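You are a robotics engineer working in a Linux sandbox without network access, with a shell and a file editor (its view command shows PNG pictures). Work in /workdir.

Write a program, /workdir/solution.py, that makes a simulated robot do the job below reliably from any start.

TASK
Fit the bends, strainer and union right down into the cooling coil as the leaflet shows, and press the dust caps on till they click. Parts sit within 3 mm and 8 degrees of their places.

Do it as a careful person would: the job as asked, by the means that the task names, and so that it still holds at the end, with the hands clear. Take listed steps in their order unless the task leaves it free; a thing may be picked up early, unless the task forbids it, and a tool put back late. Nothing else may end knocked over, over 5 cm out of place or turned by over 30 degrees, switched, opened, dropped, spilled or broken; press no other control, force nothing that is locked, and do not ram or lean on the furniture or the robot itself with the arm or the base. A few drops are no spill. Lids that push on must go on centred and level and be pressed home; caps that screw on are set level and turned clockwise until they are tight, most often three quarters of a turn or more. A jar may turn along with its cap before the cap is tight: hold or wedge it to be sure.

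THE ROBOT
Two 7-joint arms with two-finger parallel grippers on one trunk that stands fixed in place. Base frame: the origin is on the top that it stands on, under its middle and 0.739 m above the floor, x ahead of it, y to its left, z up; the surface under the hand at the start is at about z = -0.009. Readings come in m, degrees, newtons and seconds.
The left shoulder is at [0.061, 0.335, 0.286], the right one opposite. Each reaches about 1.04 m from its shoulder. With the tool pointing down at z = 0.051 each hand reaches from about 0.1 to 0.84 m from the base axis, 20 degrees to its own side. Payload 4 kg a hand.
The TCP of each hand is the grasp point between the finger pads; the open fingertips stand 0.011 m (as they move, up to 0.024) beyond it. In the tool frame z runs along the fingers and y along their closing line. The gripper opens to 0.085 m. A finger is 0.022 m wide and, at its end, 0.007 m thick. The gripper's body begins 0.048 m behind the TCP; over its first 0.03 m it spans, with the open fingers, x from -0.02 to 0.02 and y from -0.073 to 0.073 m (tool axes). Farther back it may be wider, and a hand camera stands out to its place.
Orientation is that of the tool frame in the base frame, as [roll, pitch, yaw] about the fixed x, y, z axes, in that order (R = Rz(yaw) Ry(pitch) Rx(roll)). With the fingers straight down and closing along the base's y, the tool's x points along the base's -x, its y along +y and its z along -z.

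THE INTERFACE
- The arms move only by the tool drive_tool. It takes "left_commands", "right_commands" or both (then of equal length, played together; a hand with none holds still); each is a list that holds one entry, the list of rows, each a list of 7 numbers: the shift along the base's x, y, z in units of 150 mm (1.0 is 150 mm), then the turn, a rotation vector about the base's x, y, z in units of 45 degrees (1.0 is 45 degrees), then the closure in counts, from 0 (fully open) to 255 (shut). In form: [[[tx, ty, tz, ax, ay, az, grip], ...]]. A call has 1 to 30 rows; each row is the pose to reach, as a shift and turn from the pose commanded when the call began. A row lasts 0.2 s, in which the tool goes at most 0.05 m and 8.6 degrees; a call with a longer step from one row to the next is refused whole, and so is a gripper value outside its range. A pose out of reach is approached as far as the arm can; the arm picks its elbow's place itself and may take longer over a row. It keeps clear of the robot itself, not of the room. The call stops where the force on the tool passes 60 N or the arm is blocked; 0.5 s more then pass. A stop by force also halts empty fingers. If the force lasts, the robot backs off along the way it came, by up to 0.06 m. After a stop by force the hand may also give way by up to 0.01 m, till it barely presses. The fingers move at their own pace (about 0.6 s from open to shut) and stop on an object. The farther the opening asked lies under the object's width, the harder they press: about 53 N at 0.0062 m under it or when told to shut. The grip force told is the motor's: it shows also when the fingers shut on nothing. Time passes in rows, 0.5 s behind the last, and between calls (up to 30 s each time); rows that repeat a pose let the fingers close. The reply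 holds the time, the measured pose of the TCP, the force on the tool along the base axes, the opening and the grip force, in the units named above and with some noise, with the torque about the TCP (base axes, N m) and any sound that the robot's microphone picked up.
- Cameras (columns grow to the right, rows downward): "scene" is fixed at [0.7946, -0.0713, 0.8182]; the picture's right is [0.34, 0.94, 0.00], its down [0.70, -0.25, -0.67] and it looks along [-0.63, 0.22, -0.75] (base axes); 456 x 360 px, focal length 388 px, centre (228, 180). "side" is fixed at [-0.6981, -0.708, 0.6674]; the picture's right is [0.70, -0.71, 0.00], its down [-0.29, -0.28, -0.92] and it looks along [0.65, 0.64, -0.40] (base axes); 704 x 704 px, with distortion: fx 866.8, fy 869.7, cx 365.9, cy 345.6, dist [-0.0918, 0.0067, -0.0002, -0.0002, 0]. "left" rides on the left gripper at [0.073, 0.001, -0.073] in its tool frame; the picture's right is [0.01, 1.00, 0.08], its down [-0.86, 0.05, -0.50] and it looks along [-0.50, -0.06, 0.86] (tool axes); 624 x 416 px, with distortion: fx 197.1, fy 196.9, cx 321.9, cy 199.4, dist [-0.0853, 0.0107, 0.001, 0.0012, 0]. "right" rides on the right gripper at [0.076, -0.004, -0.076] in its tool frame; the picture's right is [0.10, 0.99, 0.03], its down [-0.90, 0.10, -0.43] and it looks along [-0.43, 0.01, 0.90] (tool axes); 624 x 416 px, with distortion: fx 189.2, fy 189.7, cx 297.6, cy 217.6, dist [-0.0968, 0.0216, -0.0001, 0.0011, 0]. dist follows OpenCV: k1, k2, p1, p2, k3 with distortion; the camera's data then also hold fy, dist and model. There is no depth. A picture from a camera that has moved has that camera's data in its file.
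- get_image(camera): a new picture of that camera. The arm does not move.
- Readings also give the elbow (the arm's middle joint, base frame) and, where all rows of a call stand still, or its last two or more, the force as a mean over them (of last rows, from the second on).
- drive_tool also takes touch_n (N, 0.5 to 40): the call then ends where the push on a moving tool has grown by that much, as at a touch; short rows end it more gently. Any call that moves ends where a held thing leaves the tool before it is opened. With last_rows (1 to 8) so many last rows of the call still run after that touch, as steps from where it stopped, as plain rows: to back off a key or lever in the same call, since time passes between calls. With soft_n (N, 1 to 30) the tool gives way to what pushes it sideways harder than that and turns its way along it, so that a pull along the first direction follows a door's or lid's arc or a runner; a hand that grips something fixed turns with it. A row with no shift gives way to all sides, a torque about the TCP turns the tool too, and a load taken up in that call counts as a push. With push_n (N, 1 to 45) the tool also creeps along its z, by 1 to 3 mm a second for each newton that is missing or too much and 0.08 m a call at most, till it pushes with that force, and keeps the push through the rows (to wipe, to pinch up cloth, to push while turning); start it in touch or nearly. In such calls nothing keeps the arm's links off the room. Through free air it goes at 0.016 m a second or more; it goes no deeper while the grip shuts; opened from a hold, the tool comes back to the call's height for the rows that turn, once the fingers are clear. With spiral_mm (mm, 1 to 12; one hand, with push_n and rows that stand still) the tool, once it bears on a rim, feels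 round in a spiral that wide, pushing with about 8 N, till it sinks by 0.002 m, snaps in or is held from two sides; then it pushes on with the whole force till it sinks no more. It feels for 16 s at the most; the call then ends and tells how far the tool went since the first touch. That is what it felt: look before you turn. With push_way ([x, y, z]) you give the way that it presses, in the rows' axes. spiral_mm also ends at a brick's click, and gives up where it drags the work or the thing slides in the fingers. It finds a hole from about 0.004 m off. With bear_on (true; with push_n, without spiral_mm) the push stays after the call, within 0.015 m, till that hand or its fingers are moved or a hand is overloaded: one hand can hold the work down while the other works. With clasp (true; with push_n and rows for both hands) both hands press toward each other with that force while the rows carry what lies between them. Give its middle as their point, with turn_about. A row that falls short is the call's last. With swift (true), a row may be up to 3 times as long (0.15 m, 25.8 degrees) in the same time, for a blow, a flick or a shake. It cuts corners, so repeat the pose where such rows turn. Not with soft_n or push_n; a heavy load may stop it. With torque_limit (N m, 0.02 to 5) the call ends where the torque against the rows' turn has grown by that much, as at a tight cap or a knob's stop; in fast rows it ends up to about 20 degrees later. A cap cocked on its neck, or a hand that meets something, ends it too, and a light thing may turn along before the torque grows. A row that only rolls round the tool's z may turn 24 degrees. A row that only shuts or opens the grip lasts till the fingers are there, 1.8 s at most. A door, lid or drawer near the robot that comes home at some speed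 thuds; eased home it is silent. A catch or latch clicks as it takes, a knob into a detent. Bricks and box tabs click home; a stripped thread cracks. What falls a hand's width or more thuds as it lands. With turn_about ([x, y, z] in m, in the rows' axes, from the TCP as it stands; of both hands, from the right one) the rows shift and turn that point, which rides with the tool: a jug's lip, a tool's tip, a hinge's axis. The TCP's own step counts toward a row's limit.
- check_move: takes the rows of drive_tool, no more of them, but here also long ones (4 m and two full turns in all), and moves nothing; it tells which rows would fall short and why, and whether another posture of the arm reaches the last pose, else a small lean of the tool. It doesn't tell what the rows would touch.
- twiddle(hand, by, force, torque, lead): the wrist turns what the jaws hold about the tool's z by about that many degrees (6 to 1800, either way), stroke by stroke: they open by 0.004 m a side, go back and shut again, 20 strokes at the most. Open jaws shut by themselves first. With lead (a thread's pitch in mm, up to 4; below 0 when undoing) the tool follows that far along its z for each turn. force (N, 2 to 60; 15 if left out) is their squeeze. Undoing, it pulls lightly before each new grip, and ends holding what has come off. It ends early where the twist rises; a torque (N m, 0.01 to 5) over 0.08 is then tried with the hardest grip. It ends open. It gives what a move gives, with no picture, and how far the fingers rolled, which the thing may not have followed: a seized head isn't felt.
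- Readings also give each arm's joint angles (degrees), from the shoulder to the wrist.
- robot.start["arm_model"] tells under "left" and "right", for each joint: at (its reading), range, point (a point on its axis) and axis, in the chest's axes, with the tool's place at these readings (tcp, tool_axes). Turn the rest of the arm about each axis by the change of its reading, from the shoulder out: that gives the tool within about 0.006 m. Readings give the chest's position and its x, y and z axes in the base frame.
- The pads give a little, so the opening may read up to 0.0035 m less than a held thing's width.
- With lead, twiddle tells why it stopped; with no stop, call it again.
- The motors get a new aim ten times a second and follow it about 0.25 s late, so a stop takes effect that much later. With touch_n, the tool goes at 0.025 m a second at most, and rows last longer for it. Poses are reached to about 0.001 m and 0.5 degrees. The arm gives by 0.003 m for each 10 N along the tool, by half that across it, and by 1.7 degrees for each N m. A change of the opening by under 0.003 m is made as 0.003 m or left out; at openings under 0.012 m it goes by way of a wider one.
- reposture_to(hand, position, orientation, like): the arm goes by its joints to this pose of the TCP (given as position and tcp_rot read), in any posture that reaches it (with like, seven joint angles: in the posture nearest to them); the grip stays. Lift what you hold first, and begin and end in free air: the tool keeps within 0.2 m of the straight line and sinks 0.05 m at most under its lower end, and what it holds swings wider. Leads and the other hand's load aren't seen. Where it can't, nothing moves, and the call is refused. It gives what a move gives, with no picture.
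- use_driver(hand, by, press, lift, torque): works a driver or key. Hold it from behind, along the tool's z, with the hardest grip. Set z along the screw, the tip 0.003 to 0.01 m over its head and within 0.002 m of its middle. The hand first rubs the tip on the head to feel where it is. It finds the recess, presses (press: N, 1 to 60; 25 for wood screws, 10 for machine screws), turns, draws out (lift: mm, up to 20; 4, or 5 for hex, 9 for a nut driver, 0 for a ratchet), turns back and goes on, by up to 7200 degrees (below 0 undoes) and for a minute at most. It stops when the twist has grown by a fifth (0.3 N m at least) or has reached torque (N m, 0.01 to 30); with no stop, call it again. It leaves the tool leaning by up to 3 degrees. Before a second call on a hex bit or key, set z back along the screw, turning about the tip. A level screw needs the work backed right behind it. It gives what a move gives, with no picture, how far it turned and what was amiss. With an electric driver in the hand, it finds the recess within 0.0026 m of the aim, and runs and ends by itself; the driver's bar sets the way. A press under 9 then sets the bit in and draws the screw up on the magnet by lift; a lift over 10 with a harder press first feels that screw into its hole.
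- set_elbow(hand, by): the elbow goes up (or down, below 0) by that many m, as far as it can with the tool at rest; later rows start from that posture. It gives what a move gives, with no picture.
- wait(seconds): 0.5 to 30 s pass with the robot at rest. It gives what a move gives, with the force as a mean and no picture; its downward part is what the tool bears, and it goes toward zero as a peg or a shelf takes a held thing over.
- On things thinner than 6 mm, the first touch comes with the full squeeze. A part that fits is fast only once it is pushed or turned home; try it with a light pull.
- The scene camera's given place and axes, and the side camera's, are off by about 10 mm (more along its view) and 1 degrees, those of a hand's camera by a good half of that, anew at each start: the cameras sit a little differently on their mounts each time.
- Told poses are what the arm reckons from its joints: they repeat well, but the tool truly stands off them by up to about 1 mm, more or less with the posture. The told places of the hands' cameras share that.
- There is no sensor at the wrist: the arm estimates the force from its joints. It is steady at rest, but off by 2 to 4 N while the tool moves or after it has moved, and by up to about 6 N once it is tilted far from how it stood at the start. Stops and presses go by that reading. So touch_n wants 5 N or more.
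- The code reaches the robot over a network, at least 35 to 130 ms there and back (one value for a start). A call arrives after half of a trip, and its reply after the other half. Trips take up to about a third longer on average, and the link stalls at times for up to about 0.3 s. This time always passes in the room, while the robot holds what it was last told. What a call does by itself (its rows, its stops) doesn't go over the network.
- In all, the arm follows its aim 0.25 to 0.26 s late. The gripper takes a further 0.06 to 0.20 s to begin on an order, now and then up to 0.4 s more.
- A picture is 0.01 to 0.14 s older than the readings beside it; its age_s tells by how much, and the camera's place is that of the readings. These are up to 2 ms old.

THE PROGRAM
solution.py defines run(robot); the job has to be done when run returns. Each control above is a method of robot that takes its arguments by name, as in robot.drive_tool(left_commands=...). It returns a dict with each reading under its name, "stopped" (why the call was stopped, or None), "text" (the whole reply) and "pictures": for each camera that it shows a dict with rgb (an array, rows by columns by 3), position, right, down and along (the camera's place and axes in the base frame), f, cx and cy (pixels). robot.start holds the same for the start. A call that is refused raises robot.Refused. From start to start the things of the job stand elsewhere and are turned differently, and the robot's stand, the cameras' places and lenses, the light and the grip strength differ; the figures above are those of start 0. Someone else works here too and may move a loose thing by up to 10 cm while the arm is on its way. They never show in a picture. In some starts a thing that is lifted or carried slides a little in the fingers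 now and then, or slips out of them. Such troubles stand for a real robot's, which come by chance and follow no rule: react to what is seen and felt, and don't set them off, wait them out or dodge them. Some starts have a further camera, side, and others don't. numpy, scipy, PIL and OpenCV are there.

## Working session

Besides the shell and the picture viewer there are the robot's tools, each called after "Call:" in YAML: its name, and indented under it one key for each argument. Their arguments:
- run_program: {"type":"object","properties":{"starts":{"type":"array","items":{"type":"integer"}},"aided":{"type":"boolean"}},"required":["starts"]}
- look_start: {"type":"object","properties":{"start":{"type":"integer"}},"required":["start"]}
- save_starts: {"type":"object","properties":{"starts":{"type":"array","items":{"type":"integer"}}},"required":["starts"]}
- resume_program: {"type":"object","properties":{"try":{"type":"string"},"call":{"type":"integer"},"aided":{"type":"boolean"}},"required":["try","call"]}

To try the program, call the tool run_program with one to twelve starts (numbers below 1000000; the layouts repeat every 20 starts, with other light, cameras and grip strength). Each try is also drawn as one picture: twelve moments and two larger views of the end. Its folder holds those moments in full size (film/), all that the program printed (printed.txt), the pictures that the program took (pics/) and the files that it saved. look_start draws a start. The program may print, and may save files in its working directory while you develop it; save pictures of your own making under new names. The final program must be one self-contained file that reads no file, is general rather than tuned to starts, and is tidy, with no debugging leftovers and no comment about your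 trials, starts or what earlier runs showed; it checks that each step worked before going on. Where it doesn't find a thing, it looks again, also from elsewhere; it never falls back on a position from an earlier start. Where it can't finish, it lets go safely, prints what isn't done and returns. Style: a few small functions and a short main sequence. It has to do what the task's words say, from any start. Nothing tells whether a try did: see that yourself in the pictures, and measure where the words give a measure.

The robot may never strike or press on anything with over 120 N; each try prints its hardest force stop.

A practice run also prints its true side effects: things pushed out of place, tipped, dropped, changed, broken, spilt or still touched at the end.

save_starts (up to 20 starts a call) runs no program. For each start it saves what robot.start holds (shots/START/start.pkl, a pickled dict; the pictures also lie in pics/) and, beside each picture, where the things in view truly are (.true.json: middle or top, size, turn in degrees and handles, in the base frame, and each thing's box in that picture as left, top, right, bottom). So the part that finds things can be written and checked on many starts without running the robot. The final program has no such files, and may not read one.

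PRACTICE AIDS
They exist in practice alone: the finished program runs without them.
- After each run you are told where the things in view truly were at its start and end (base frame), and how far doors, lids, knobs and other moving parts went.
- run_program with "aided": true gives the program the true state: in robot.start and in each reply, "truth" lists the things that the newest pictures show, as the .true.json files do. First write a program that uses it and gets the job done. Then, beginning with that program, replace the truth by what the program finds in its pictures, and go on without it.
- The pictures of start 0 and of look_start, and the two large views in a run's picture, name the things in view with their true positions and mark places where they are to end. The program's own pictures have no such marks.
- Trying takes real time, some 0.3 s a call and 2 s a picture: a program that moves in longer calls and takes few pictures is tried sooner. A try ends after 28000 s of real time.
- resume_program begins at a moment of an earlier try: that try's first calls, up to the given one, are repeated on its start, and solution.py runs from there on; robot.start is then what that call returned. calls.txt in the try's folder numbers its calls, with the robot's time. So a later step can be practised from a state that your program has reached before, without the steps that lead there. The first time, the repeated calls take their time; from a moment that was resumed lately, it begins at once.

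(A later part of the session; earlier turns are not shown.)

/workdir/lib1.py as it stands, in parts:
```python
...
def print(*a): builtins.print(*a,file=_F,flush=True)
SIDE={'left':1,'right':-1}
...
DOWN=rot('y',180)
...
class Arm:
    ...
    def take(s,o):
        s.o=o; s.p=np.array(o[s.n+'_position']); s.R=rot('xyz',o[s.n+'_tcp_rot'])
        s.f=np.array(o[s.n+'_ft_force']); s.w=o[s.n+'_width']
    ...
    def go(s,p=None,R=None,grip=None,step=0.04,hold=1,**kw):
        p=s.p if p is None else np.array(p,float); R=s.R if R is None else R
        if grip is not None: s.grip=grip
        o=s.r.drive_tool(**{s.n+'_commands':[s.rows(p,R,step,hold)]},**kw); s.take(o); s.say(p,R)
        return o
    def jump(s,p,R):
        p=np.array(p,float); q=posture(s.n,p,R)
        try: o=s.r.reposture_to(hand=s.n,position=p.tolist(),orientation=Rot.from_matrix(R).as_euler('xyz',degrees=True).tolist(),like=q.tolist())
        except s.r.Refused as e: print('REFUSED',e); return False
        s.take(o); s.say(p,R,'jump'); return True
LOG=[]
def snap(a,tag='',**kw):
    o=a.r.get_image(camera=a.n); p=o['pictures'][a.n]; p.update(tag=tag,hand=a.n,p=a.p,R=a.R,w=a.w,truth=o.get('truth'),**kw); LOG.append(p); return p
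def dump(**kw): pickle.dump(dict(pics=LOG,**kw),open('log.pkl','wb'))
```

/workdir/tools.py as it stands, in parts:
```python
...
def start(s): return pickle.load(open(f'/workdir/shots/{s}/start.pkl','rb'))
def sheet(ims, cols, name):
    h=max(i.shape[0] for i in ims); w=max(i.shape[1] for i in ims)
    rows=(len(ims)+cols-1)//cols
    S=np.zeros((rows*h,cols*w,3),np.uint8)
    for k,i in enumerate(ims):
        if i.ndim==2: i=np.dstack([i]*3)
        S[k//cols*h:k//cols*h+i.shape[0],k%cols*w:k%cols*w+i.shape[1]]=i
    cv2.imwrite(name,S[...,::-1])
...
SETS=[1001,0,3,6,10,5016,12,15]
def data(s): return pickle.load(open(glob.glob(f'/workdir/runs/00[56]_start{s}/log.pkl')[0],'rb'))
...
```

View /workdir/v/a.png

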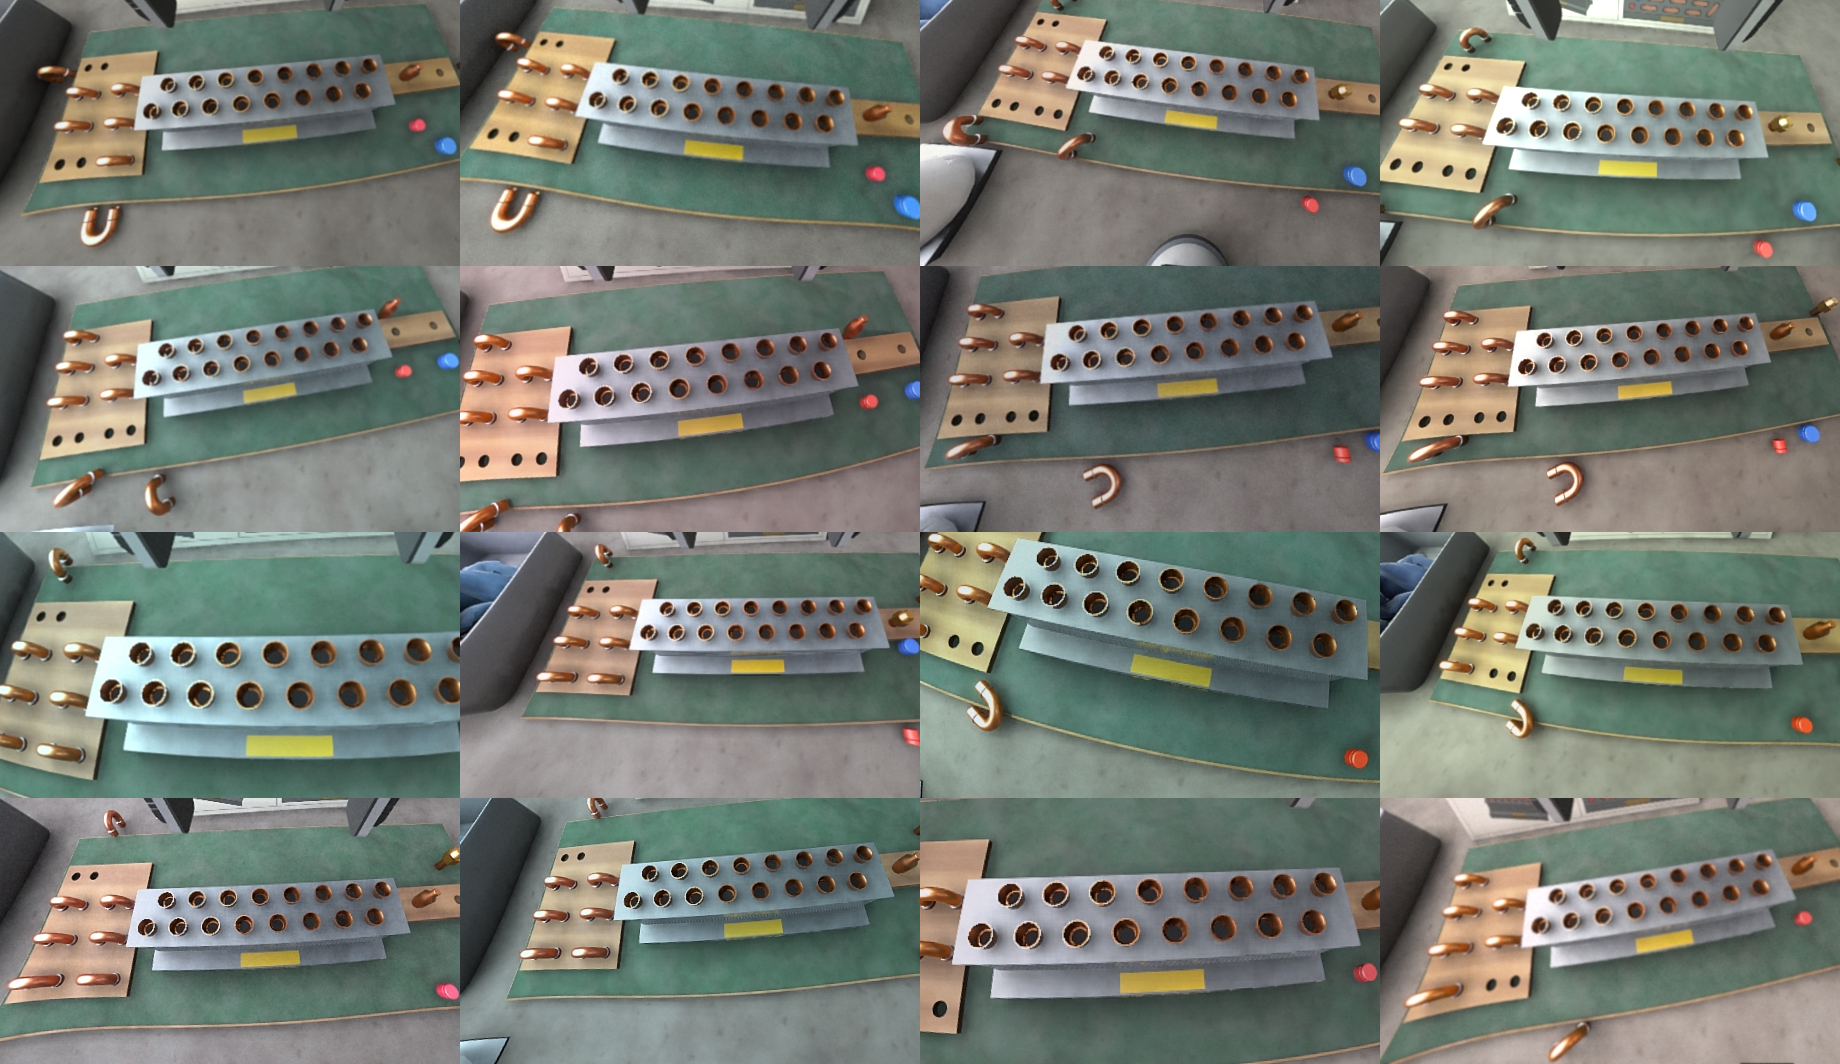

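View /workdir/v/b.png

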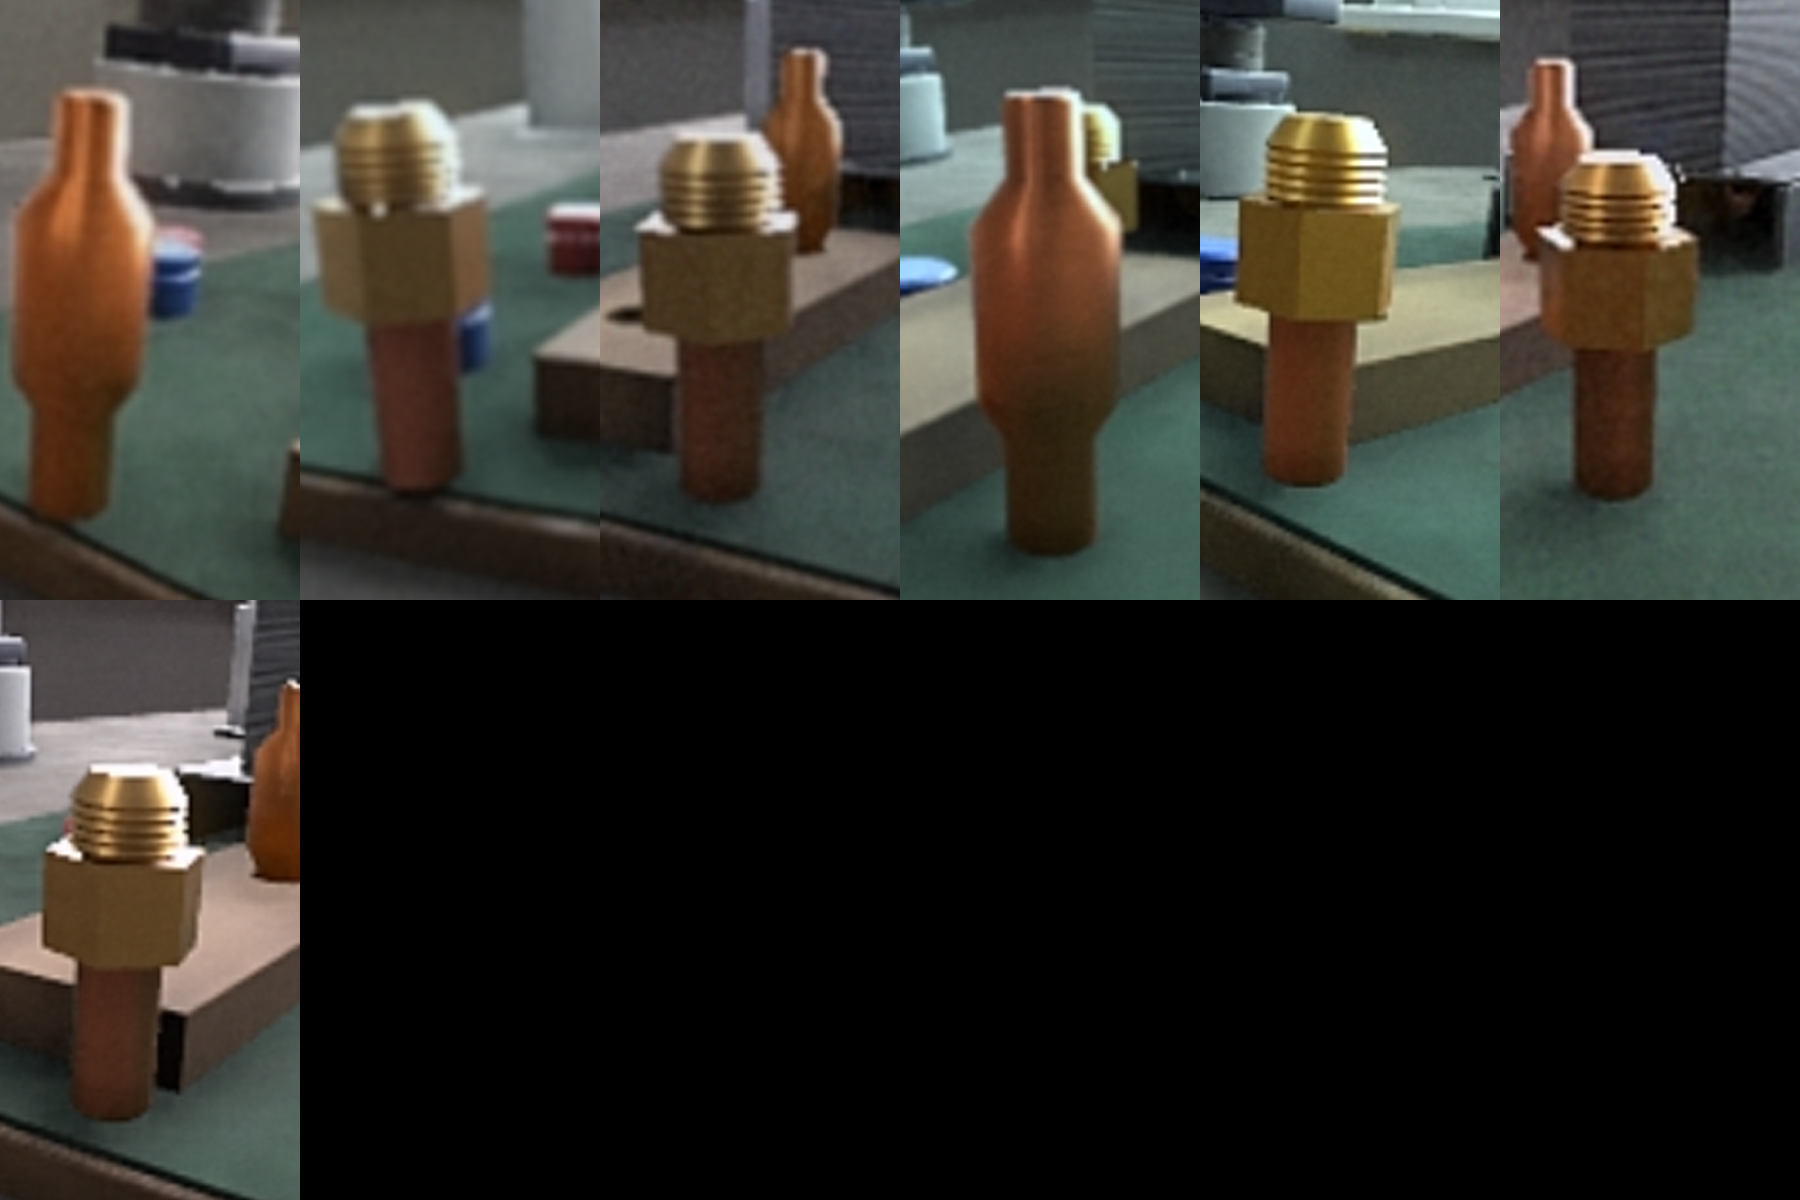

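```bash
cd /workdir
mkdir -p src && cat > src/a_base.py <<'EOF'
"""Pipe up the cooling coil as its leaflet shows: seven bends, union, strainer, two dust caps."""
from dataclasses import dataclass, field
from itertools import product

import cv2
import numpy as np
from scipy import ndimage
from scipy.optimize import least_squares
from scipy.spatial import cKDTree
from scipy.spatial.transform import Rotation

MM = 0.001
X, Y, Z = np.eye(3)


class Setback(Exception):
    """A step did not work out."""


# ---------------------------------------------------------------- poses (4 x 4 matrices)

def rot(axes, degrees):
    return Rotation.from_euler(axes, degrees, degrees=True).as_matrix()


def turned(vector):
    return Rotation.from_rotvec(vector, degrees=True).as_matrix()


def turn_of(matrix):
    return Rotation.from_matrix(matrix[:3, :3]).as_rotvec(degrees=True)


def pose(place=(0, 0, 0), axes=np.eye(3)):
    out = np.eye(4)
    out[:3, :3], out[:3, 3] = axes, place
    return out


def inverse(frame):
    return pose(-frame[:3, :3].T @ frame[:3, 3], frame[:3, :3].T)


def carry(frame, points):
    return np.asarray(points) @ frame[:3, :3].T + frame[:3, 3]


def shifted(frame, by):
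    return pose(frame[:3, 3] + by, frame[:3, :3])


def length(vector):
    return np.linalg.norm(vector, axis=-1)


def unit(vector):
    return vector / (length(vector)[..., None] + 1e-12)


def angle(a, b):
    return np.degrees(np.arccos(np.clip(unit(a) @ unit(b), -1, 1)))


def wrap(degrees):
    return (degrees + 180) % 360 - 180


def grid(*axes):
    return np.stack(np.meshgrid(*axes, indexing="ij"), -1)

EOF
cat > t_cal.py <<'EOF'
from tools import *
exec(open('src/a_base.py').read())
import time
class View:
    def __init__(s,pic,mount):
        s.rgb=pic['rgb'].astype(np.float32); s.pic=pic
        s.told=pose(pic['position'],Rotation.from_matrix(np.column_stack([pic['right'],pic['down'],pic['along']])).as_matrix())
        s.mount=mount
    def frame(s,m=None):
        m=s.mount if m is None else m
        return s.told@pose(m[:3]*MM,turned(m[3:]))
    def pixels(s,P,m=None):
        d=carry(inverse(s.frame(m)),P); p=s.pic
        x,y=d[...,0]/d[...,2],d[...,1]/d[...,2]
        k1,k2,p1,p2,k3=p['dist']; r=x*x+y*y; g=1+r*(k1+r*(k2+r*k3))
        x,y=x*g+2*p1*x*y+p2*(r+2*x*x), y*g+p1*(r+2*y*y)+2*p2*x*y
        return np.stack([p['cx']+p['f']*x,p['cy']+p['fy']*y],-1)-OFF
OFF=0.5
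def sample(im,u,cval=np.nan): return ndimage.map_coordinates(im,[u[...,1],u[...,0]],order=1,cval=cval)
PITCH=0.032; TOP=0.1
SOCK=np.array([[(r-.5)*PITCH*np.sqrt(.75),(3.75-k-.5*r)*PITCH,TOP] for r in (0,1) for k in range(8)])
A=np.radians(np.arange(0,360,11.25)); CIRC=np.stack([np.cos(A),np.sin(A),0*A],1)
def bench(c): return pose(c[:3],rot('z',c[3]))
def rough(v):
    G=grid(np.arange(.08,.52,.002),np.arange(-.36,.42,.002),[.1])[:,:,0]
    im=np.log(sample(v.rgb[...,2],v.pixels(G),128)+20).astype(np.float32)
    im-=cv2.GaussianBlur(im,(0,0),6)
    W=grid(np.arange(-40,41)*.002,np.arange(-72,73)*.002); best=(-1,)
    for yaw,k in product(range(-20,21,2),np.arange(.84,1.15,.02)):
        d=cKDTree((SOCK*k@rot('z',yaw).T)[:,:2]).query(W,distance_upper_bound=.016)[0]
        t=((d<.016)-3.2*(d<.009)).astype(np.float32)
        _,sc,_,(j,i)=cv2.minMaxLoc(cv2.matchTemplate(im,t,cv2.TM_CCOEFF_NORMED))
        if sc>best[0]: best=(sc,np.array([*G[i+40,j+72,:2],.1-TOP*k,yaw,k]))
    return best
RR,RB,HH=.0093,.0075,.012
def measure(v,c,search):
    C=carry(bench(c),SOCK*c[4]); U=v.pixels(C); blue=np.log(cv2.GaussianBlur(v.rgb[...,2],(0,0),.6)+60)
    O=[];N=[]
    for q in C:
        u=v.pixels(q+np.vstack([CIRC*RR,CIRC*RB-HH*Z])*c[4]); h=cv2.convexHull(u.astype(np.float32))[:,0]
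        t=unit(np.roll(h,-1,0)-h)+unit(h-np.roll(h,1,0)); n=unit(np.stack([t[:,1],-t[:,0]],1))
        O.append(h);N.append(n)
    sh=np.zeros(2)
    if search:
        o,n=np.vstack(O)[::3],np.vstack(N)[::3]; S=grid(*[np.arange(-search,search+1,2.)]*2).reshape(-1,1,2)
        sc=np.nansum(np.clip(sample(blue,o+S+2.5*n)-sample(blue,o+S-2.5*n),-.5,.5),1); sh=S[sc.argmax(),0]
    out=np.full((16,3),np.nan)
    for i,(o,n) in enumerate(zip(O,N)):
        d=np.r_[sh,0]
        for reach in ([4,2] if search else [2.5,2]):
            t=np.arange(-reach,reach+.01,.25)
            P=o[:,None]+d[:2]+n[:,None]*t[:,None]
            g=sample(blue,P+.75*n[:,None])-sample(blue,P-.75*n[:,None])
            if np.isnan(g).any(): break
            e=t[g.argmax(1)]; good=g.max(1)>.12
            if good.mean()<.7: break
            M=np.c_[n,np.ones(len(n))]; w=good*1.
            for _ in range(4):
                x=np.linalg.lstsq(M*w[:,None],e*w,rcond=None)[0]; w=good/np.sqrt(1+((M@x-e)/.4)**2)
            d[:2]+=x[:2]; d[2]=x[2]
        else: out[i]=np.r_[U[i]+d[:2],d[2]]
    return out
def calibrate(V,c,m,z=None):
    for search in (22,0,0):
        U=[measure(v,c,search) for v in V]
        def res(x):
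            C=carry(bench(x),SOCK*x[4]); r=np.concatenate([(v.pixels(C,x[5:])-u[:,:2]).ravel() for v,u in zip(V,U)])
            return np.r_[r[~np.isnan(r)],x[5:8]/20,x[8:]/2,0 if z is None else (x[2]-z)*3e4]
        x0=np.r_[c,m]
        if z is not None: x0[2]=z
        o=least_squares(res,x0,loss='soft_l1',f_scale=.5,x_scale=[MM]*3+[.3,.005,1,1,1,.3,.3,.3]); c=o.x[:5]; m[:]=o.x[5:]
    return c,np.median(abs(o.fun))*1.48,len(o.fun)//2,np.nanmean(np.array(U)[...,2])
if __name__=='__main__':
  out={}
  for s in SETS:
    D=data(s); t=[t for t in D['truth'] if 'small' in t['name']][0]; b=[t for t in D['truth'] if 'board' in t['name']][0]
    print(s,t['centre'],t['yaw']+90,t['foot_top_z'],round(b['size'][0]/.68,4))
    for h in ['right','left']:
        m=np.zeros(6); P=[p for p in D['pics'] if p['hand']==h]
        t0=time.time(); sc,c0=rough(View(P[0],m)); t1=time.time()
        z=D['touch'][h][0][2]-.024
        V=[View(p,m) for p in P if p['tag']=='coil' and p['R'][2,2]<-.99]
        c,e,n,g=calibrate(V,c0,m,z); print('  ',h[0],round(sc,2),c,m.round(2),round(e,2),n,round(g,2),round(t1-t0,1))
        m=np.zeros(6);V=[View(p,m) for p in P if p['tag'] in('coil','first')][:-1]
        c,e,n,g=calibrate(V,c0,m); print('          ',c,m.round(2),round(e,2),n)
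        c,e,n,g=calibrate(V,c,m,z); out[s,h]=(c,m)
  pickle.dump(out,open('cal.pkl','wb'))
EOF
python3 t_cal.py
```

```text
1001 [0.287, -0.011, 0.054] -1.0 [0.008, 0.101] 0.9353
   r 0.68 [ 0.2886 -0.0109  0.0075 -0.3837  0.9321] [-3.25  3.59 -3.24 -0.01 -0.29 -0.05] 0.22 67 -1.6 0.8
           [ 0.2886 -0.0109  0.004  -0.8237  0.9444] [-3.15  3.66 -3.62  0.2  -0.42  0.35] 0.22 98
   l 0.68 [ 0.2874 -0.0116  0.0074 -1.429   0.9569] [-2.17  5.23 -9.13  0.4   0.16  0.13] 0.24 65 -1.75 0.9
           [ 0.2874 -0.0116  0.0047 -0.8453  0.937 ] [-2.26  1.75 -0.84  0.33  0.36 -0.39] 0.23 96
0 [0.228, 0.017, 0.05] -1.0 [0.002, 0.097] 0.95
   r 0.65 [ 0.2276  0.0169  0.0021 -1.3119  0.9474] [-10.14   1.22  -2.26   0.12   0.03   0.24] 0.2 67 -1.49 0.9
           [ 0.2276  0.0169  0.0019 -0.7322  0.9452] [-10.45   0.66  -1.26   0.01   0.22  -0.3 ] 0.2 98
   l 0.67 [ 0.2274  0.0166  0.0018 -0.6757  0.9671] [ 2.43  6.65 -2.9   0.16  0.11 -0.34] 0.25 63 -1.61 0.9
           [ 0.2274  0.0166  0.0011 -0.7648  0.9426] [ 3.45  2.9   4.6  -0.06 -0.05 -0.33] 0.25 94
3 [0.297, 0.085, 0.058] 5.0 [0.011, 0.106] 0.9426
   r 0.62 [0.297  0.0847 0.0111 5.8754 0.9304] [-5.86  0.08  4.32 -0.45  0.12 -0.14] 0.23 67 -1.61 0.8
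           [0.297  0.0847 0.0112 5.7796 0.9329] [-5.63  0.27  3.47 -0.44  0.05 -0.05] 0.24 98
   l 0.62 [0.2966 0.0851 0.0112 5.5505 0.946 ] [-4.72  9.61  1.33  0.19  0.22  0.14] 0.21 65 -1.64 0.9
           [0.2966 0.0851 0.011  5.3972 0.9351] [-4.49  8.98  4.78  0.27  0.19  0.3 ] 0.19 97
6 [0.282, 0.05, 0.054] 5.0 [0.007, 0.101] 0.9368
   r 0.62 [0.282  0.051  0.0073 5.1804 0.9382] [-5.11  5.5   1.28  0.22  0.09 -0.1 ] 0.22 67 -1.65 0.8
           [0.282  0.051  0.007  5.1168 0.93  ] [-4.72  5.08  4.14  0.24 -0.06 -0.08] 0.23 96
   l 0.62 [0.2821 0.0507 0.007  4.7172 0.9229] [3.65 4.47 8.18 0.01 0.26 0.16] 0.17 67 -1.45 0.8
           [0.2821 0.0507 0.0068 4.9089 0.9305] [ 3.46  5.48  6.23  0.17  0.31 -0.03] 0.18 99
10 [0.329, -0.056, 0.056] 1.0 [0.007, 0.105] 0.9882
   r 0.72 [ 0.3289 -0.0557  0.0065  0.0746  0.9973] [-1.13  5.71  0.68 -0.02  0.38  0.37] 0.19 59 -1.91 0.8
           [ 0.3289 -0.0557  0.0064  0.664   0.9805] [-1.73  3.01  5.25 -0.27  0.61 -0.17] 0.18 90
   l 0.7 [ 0.329  -0.0558  0.0066  0.719   0.9404] [ 3.46 -6.45  4.48  0.08 -0.07 -0.18] 0.19 67 -1.53 0.8
           [ 0.329  -0.0558  0.0066  0.2854  0.9819] [ 4.7  -3.34 -7.42  0.06 -0.29  0.16] 0.22 99
5016 [0.314, 0.025, 0.06] -5.0 [0.01, 0.109] 0.9956
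   r 0.66 [ 0.3135  0.0256  0.0098 -5.1437  0.9915] [-7.78 -1.64 -5.73 -0.48  0.71  0.17] 0.21 65 -1.76 0.8
           [ 0.3134  0.0256  0.0109 -4.1573  0.9845] [-8.68 -2.   -4.58 -0.66  1.03 -0.76] 0.28 97
   l 0.68 [ 0.3133  0.0252  0.0096 -4.7903  1.0366] [-0.68  4.96  1.59  0.23 -0.13  0.02] 0.18 66 -1.56 0.8
           [ 0.3133  0.0252  0.0104 -4.7574  0.9849] [-1.48  1.34 14.8   0.24 -0.1   0.01] 0.2 97
12 [0.278, -0.004, 0.055] 4.0 [0.009, 0.101] 0.925
   r 0.62 [ 0.2784 -0.0034  0.0085  4.7894  0.911 ] [-5.56  4.83 -0.63  0.56  0.33  0.11] 0.24 65 -1.41 0.8
           [ 0.2784 -0.0034  0.0083  4.6216  0.9181] [-4.78  4.88 -2.59  0.41  0.09  0.19] 0.22 95
   l 0.67 [ 0.2777 -0.0036  0.0084  3.8671  0.9279] [1.5  0.17 0.94 0.02 0.94 0.32] 0.2 67 -1.41 0.9
           [ 0.2777 -0.0036  0.0078  4.6656  0.919 ] [ 0.7  -1.03  4.18  0.03  1.22 -0.44] 0.19 99
15 [0.293, -0.018, 0.052] 6.0 [0.006, 0.098] 0.9279
   r 0.63 [ 0.2929 -0.0185  0.0056  5.6697  0.8991] [-2.94  3.63  2.86 -0.5  -0.5  -0.37] 0.21 61 -1.81 0.9
           [ 0.2928 -0.0185  0.0056  5.3976  0.9202] [-2.8   5.1  -3.45 -0.52 -0.64 -0.12] 0.18 91
   l 0.64 [ 0.2924 -0.0187  0.0061  5.8094  0.9236] [-2.06  3.18 -0.11  0.38 -0.04 -0.03] 0.17 67 -1.78 0.9
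           [ 0.2924 -0.0187  0.0036  5.5621  0.9247] [-1.61  2.03  1.89  0.39 -0.24  0.15] 0.18 99
```

```bash
cd /workdir && cat > t2.py <<'EOF'
import t_cal; from t_cal import *
t_cal.SOCK[:,:2]*=0.03175/0.032
cal=pickle.load(open('cal.pkl','rb'))
t_cal.RR,t_cal.RB,t_cal.HH=.008,.0065,.011
out={}; VV=[]
for s in SETS:
    D=data(s)
    for h in ['right','left']:
        c,m=cal[s,h]; c=c.copy(); c[4]/=.992
        V=[View(p,m) for p in D['pics'] if p['hand']==h and p['tag'] in('coil','first','survey')][:-1]
        c,e,n,g=calibrate(V,c,m,D['touch'][h][0][2]-.024); out[s,h]=(c,m); print(s,h[0],c,m.round(2),round(e,2),n,round(g,2))
        if V[0].pic['f']>280: VV+=[(View(p,m),c) for p in D['pics'] if p['hand']==h and p['tag']=='coil']
pickle.dump(out,open('cal2.pkl','wb'))
BOX=[(-.115,.175,-.34,.34,-.012,0),(-.05,.05,-.143,.143,0,.028),(-.033,.033,-.143,.143,.028,.088),(-.085,.115,.18,.325,0,.014),(-.005,.045,-.315,-.185,0,.014)]
def draw(v,c,k=3):
    im=cv2.resize(v.pic['rgb'],None,fx=k,fy=k,interpolation=cv2.INTER_CUBIC)
    def line(P,col):
        u=(v.pixels(carry(bench(c),np.array(P)*c[4]))+.5)*k-.5; cv2.polylines(im,[(u*16).astype(np.int32)],False,col,1,cv2.LINE_AA,4)
    for x0,x1,y0,y1,z0,z1 in BOX:
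        Q=[(x0,y0,z1),(x1,y0,z1),(x1,y1,z1),(x0,y1,z1),(x0,y0,z1)]
        for a,b in zip(Q,Q[1:]): line(np.linspace(a,b,30),(255,0,255))
    for q in SOCK[::3]: line(q+CIRC*.008,(0,255,0)); line(q+CIRC*.0065-Z*.011,(0,255,255))
    return im[::-1,::-1]
sheet([draw(*VV[-1])[300:1100],draw(*VV[-6])[500:1150]],1,'v/a.png')
EOF
python3 t2.py
```

```text
1001 r [ 0.2887 -0.0108  0.0075 -0.9374  0.9344] [-2.37  3.72 -2.14  0.15 -0.58  0.43] 0.34 108 -0.62
1001 l [ 0.2875 -0.0115  0.0074 -0.6492  0.9299] [-2.46  2.15  0.62  0.42  0.44 -0.57] 0.31 104 -0.67
0 r [ 0.2276  0.017   0.0021 -0.8675  0.9511] [-10.03   0.47  -1.46  -0.07   0.08  -0.22] 0.27 104 -0.57
0 l [ 0.2275  0.0167  0.0018 -0.8923  0.9497] [ 3.89  2.63  3.38 -0.27 -0.23 -0.25] 0.31 95 -0.58
3 r [0.2971 0.0847 0.0111 5.3776 0.9399] [-4.97  0.7   3.18 -0.31 -0.16  0.32] 0.3 110 -0.66
3 l [0.2967 0.0851 0.0112 5.4354 0.9399] [-4.56  8.7   4.88  0.16  0.21  0.26] 0.27 106 -0.51
6 r [0.282  0.051  0.0073 4.9665 0.9373] [-4.29  4.65  3.56  0.07 -0.18  0.02] 0.34 107 -0.59
6 l [0.2821 0.0507 0.007  5.0703 0.9381] [ 3.69  4.73  5.73 -0.1   0.25 -0.17] 0.32 111 -0.54
10 r [ 0.3289 -0.0556  0.0065  0.6075  0.9865] [-1.57  2.87  4.93 -0.36  0.57 -0.16] 0.22 96 -0.44
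10 l [ 0.329  -0.0556  0.0066  0.5828  0.9879] [ 4.5  -3.43 -7.5   0.04 -0.2  -0.11] 0.26 117 -0.53
5016 r [ 0.3135  0.0255  0.0098 -4.6991  0.9952] [-8.24 -1.83 -5.19 -0.57  0.88 -0.24] 0.25 116 -0.27
5016 l [ 0.3134  0.0253  0.0096 -4.5814  0.9958] [-1.41  1.08 14.31  0.14 -0.09 -0.17] 0.25 111 -0.53
12 r [ 0.2784 -0.0034  0.0085  4.4193  0.9259] [-4.6   4.27 -3.3   0.2   0.    0.38] 0.26 101 -0.42
12 l [ 0.2777 -0.0035  0.0084  4.4772  0.9233] [ 1.14 -1.43  4.08 -0.15  1.08 -0.29] 0.23 108 -0.36
15 r [ 0.2929 -0.0185  0.0056  5.4379  0.9259] [-2.88  5.   -3.62 -0.57 -0.62 -0.16] 0.21 95 -0.3
15 l [ 0.2925 -0.0186  0.0061  5.5374  0.9251] [-1.39  1.73  1.13  0.11 -0.3   0.15] 0.37 109 -0.77
```

View /workdir/v/a.png

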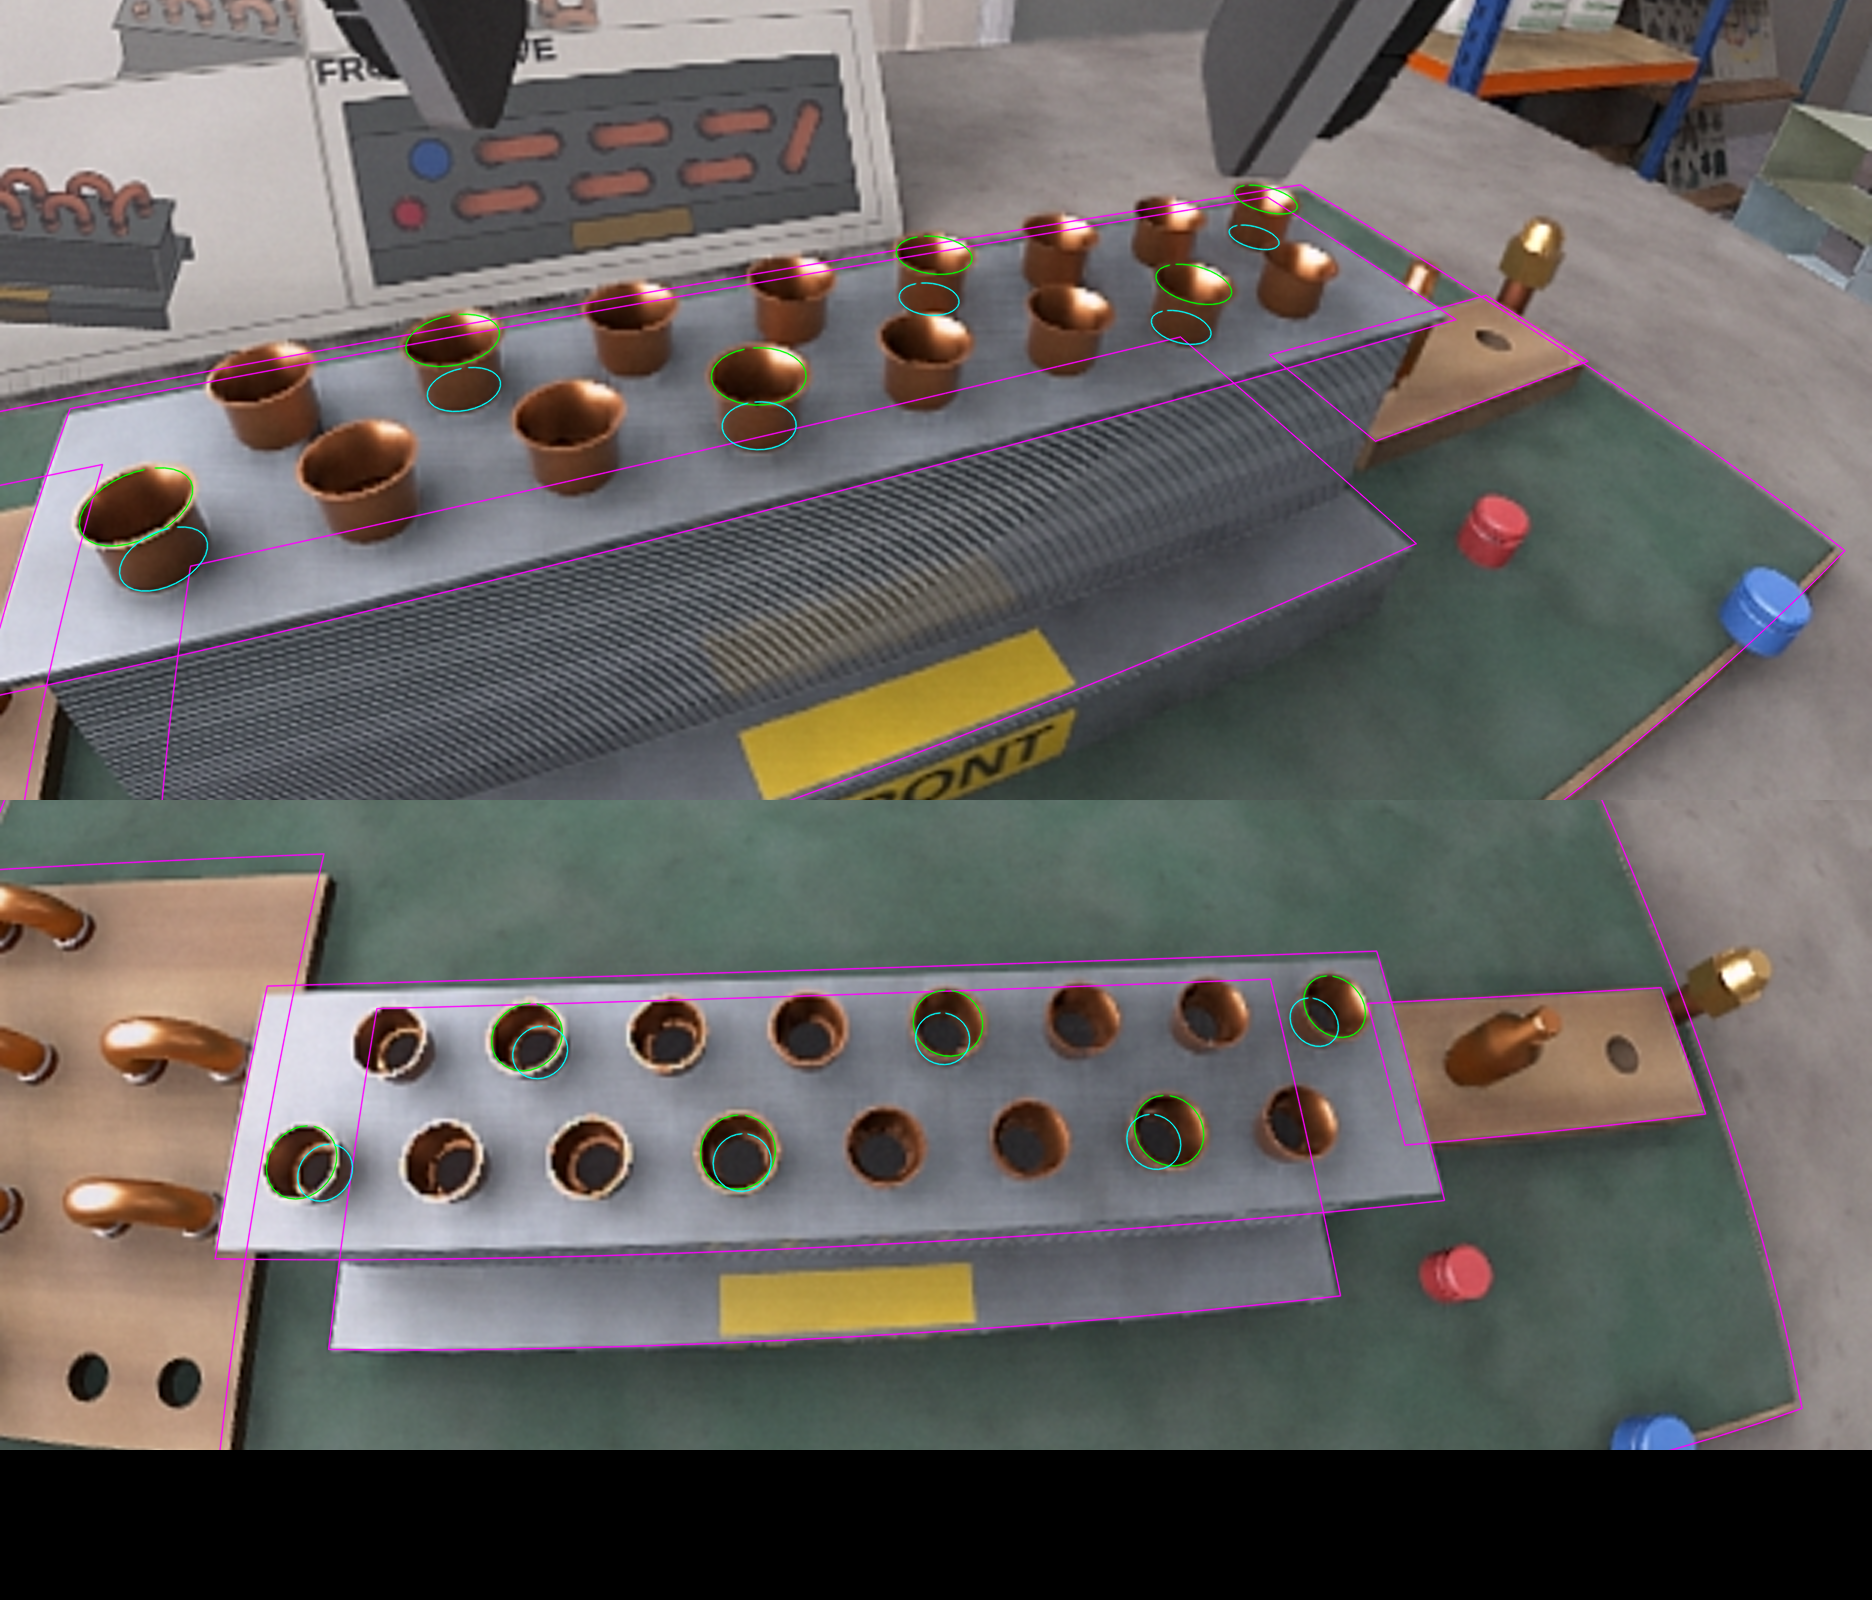

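```bash
cd /workdir
python3 - <<'EOF'
s=open('src/a_base.py').read()+open('lib1.py').read()
c=open('t_cal.py').read(); c=c[c.index('class View'):c.index("if __name__")].replace('PITCH=0.032','PITCH=0.03175').replace('.0093,.0075,.012','.008,.0065,.011')
s+=c+'''
def exact(a,p,R):
    a.go(p,R,hold=2); a.go(p,R,hold=2)
def run(robot):
    np.set_printoptions(suppress=True,linewidth=200,precision=4)
    T=robot.start['truth']
    g=lambda n:[t for t in T if n in t['name']]
    A={h:Arm(robot,h) for h in SIDE}
    def park(h): A[h].jump([0.36,0.5*SIDE[h],0.45],rot('z',-60*SIDE[h])@DOWN)
    park('left'); a=A['right']; m=np.zeros(6)
    a.jump([0.33,0.02,0.3],DOWN); V=[View(snap(a,'first'),m)]; sc,c=rough(V[0])
    for yaw,y,h in [(0,-.06,.07),(0,.06,.15),(-90,0,.1),(-180,.05,.07),(-180,-.05,.15)]:
        a.jump(carry(bench(c),[0,y,.1+h]),rot('z',yaw)@DOWN); V.append(View(snap(a,'coil'),m))
    c,e,n,_=calibrate(V,c,m); print(c,m,e,n)
    M=rot('z',c[3]); p=carry(bench(c),[.1,0,.2]); a.jump(p,M@DOWN); p[2]=c[2]+.04; a.go(p,grip=255,hold=3); a.go(p-.035*Z,step=.0015,touch_n=6)
    c,e,n,_=calibrate(V,c,m,a.p[2]-.024); print(c,m,e,n); k=c[4]; S=carry(bench(c),SOCK*k)
    a.go(p+.18*Z,grip=0)
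    cnt=lambda w:int(255*(1-w/.0852))
    def job(t,tip,w,yaw0,goal,yaw1,depth,off=0):
        q=np.array(t['centre']); q[2]=t['foot_top_z'][0]+tip*k+.024; R=rot('z',yaw0)@DOWN
        a.jump([q[0],q[1],.22],R); a.go(q+.03*Z,R,grip=cnt(w+.014)); exact(a,q,R); snap(a,'pre'); a.go(grip=255,hold=4); snap(a,'held')
        a.go([q[0],q[1],.23],R); R=rot('z',yaw1)@DOWN; q=goal+Z*(tip*k+.024)+R[:,0]*off
        a.jump([q[0],q[1],.23],R); exact(a,q+.006*Z,R); snap(a,'over'); print('RIM AT',q)
        for i in range(22):
            o=robot.drive_tool(right_commands=[[[0,0,-.002/.15,0,0,0,255]]*3]); a.take(o)
            print('   depth %.1f'%((q[2]-a.p[2])*1000),((a.p-q)[:2]*1000).round(1),a.f,o['right_ft_torque'],a.w,[l for l in o['text'].split('\\n') if not l.startswith(('time','left','right','chest'))])
            if a.f[2]>44: break
        a.go(a.p+Z*.0003*a.f[2],hold=2); a.go(grip=cnt(w+.006),hold=3); a.go(a.p+.04*Z); snap(a,'after')
        print('TRUTH',[x for x in LOG[-1]['truth'] if x['name']==t['name'] and x['centre'][2]>.07],goal)
        a.go([q[0],q[1],.23],R)
    B=sorted(g('bend'),key=lambda t:t['centre'][1]); B=[b for b in B if abs(wrap(2*(b['yaw']-90-c[3])))<12 and b['centre'][0]>.22]
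    job(B[0],.025,.0124*k,c[3]-90,(S[9]+S[10])/2,c[3]-90,0)
    job(B[1],.025,.0124*k,c[3]-90,(S[1]+S[2])/2,c[3]-90,0,off=.002)
    job(g('union')[0],.027,.02*k,-90,S[8],c[3]-90,0)
    top=[x for x in LOG[-1]['truth'] if 'union' in x['name']][0]['foot_top_z'][1]
    job(g('strainer')[0],.03,.019*k,-90,S[0],c[3]-30,0)
    top2=[x for x in LOG[-1]['truth'] if 'strainer' in x['name']][0]['foot_top_z'][1]
    job(g('red dust')[0],.003,.0163*k,-90,np.r_[S[0][:2],top2],c[3]-30,0)
    job(g('blue dust')[0],.003,.0228*k,-90,np.r_[S[8][:2],top],c[3]-30,0)
    a.go(S[2]+[-.03,0,.06],rot('y',-35)@DOWN,grip=0); snap(a,'end')
    dump(c=c,m=m)
'''
open('solution.py','w').write(s); open('exp_phys.py','w').write(s)
EOF
grep -A17 -e '--- 13' all.txt | cut -c1-110 | grep 'cap\|union\|strainer'; grep -A17 -e '--- 7' all.txt | cut -c1-110 | grep 'cap\|union\|strainer'
```

```text
    blue dust cap [0.244, -0.249, 0.014] [0.022, 0.022, 0.015] 134.0 0 [0.007, 0.022]
    brass outlet union [0.377, -0.162, 0.031] [0.02, 0.02, 0.048] -63.0 0 [0.007, 0.055]
    copper inlet strainer [0.369, -0.258, 0.035] [0.018, 0.018, 0.057] -66.0 0 [0.007, 0.063]
    red dust cap [0.212, -0.137, 0.014] [0.015, 0.015, 0.015] -9.0 0 [0.007, 0.022]
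    blue dust cap [0.33, -0.341, 0.014] [0.022, 0.022, 0.015] 137.0 0 [0.006, 0.021]
    brass outlet union [0.371, -0.359, 0.03] [0.021, 0.021, 0.049] -151.0 0 [0.006, 0.055]
    copper inlet strainer [0.421, -0.16, 0.035] [0.018, 0.018, 0.058] -96.0 0 [0.006, 0.064]
    red dust cap [0.303, -0.231, 0.014] [0.016, 0.016, 0.015] 11.0 0 [0.006, 0.021]
```

```bash
cd /workdir && sed -i "s/job(g('blue dust')\[0\],.003,.0228\*k,-90/job(g('blue dust')[0],.003,.0228*k,-176/" exp_phys.py && cp exp_phys.py solution.py
```

```text
(no output)
```

Call:
run_program:
  starts: [7]
  aided: true

```text
start 7: the program ran to its end; ended at 334 s after 239 calls; force stops 0; side effects: the hand isn't clear of coil inlet; picture: runs/007_start7/film.png
truly, at the start (base frame, m): copper return bend middle [0.214, 0.192, 0.025], turned -60.0 degrees; copper return bend middle [0.22, 0.131, 0.025], turned 101.0 degrees; copper return bend middle [0.305, 0.233, 0.025], turned 94.0 degrees; copper return bend middle [0.31, 0.161, 0.025], turned 94.0 degrees; copper return bend middle [0.353, 0.236, 0.025], turned 94.0 degrees; copper return bend middle [0.358, 0.164, 0.025], turned 94.0 degrees; copper return bend middle [0.441, 0.276, 0.025], turned 22.0 degrees; copper inlet strainer middle [0.421, -0.16, 0.035], turned -96.0 degrees; brass outlet union middle [0.371, -0.359, 0.03], turned -151.0 degrees; red dust cap middle [0.303, -0.231, 0.014], turned 11.0 degrees; blue dust cap middle [0.33, -0.341, 0.014], turned 137.0 degrees; small cooling coil middle [0.333, -0.045, 0.054], turned -86.0 degrees; coil leaflet middle [0.624, -0.072, 0.127], turned -89.0 degrees; coil job board middle [0.361, -0.043, 0.007], turned -86.0 degrees; blue shirt middle [0.323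, 0.437, 0.042], its own corners (two of the hem, then the upper outer ends) [[0.337, 0.344, 0.002], [0.304, 0.447, 0.0], [0.457, 0.365, 0.01], [0.268, 0.365, -0.001]], the middle of its top edge [0.348, 0.55, 0.003], 12% lying open; washing basket middle [0.345, 0.447, 0.035], turned 4.0 degrees
truly, at the end (base frame, m): copper return bend middle [0.214, 0.193, 0.025], turned -60.0 degrees; copper return bend middle [0.221, 0.133, 0.025], turned 101.0 degrees; copper return bend middle [0.306, 0.234, 0.025], turned 94.0 degrees; copper return bend middle [0.343, 0.011, 0.111], turned 93.0 degrees; copper return bend middle [0.354, 0.237, 0.025], turned 94.0 degrees; copper return bend middle [0.316, 0.025, 0.111], turned 93.0 degrees; copper return bend middle [0.442, 0.277, 0.025], turned 22.0 degrees; copper inlet strainer middle [0.314, 0.071, 0.121], turned -34.0 degrees; brass outlet union middle [0.341, 0.057, 0.117], turned -147.0 degrees; red dust cap middle [0.314, 0.071, 0.149], turned 75.0 degrees; blue dust cap middle [0.341, 0.057, 0.14], turned -72.0 degrees; small cooling coil middle [0.334, -0.043, 0.054], turned -86.0 degrees; coil job board middle [0.362, -0.042, 0.007], turned -86.0 degrees; coil leaflet middle [0.624, -0.072, 0.127], turned -89.0 degrees; blue shirt middle [0.323, 0.437, 0.042], its own corners (two of the hem, then the upper outer ends) [[0.337, 0.344, 0.002], [0.304, 0.447, 0.0], [0.457, 0.365, 0.01], [0.268, 0.365, -0.001]], the middle of its top edge [0.348, 0.55, 0.003], 12% lying open; washing basket middle [0.345, 0.447, 0.035], turned 4.0 degrees
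```

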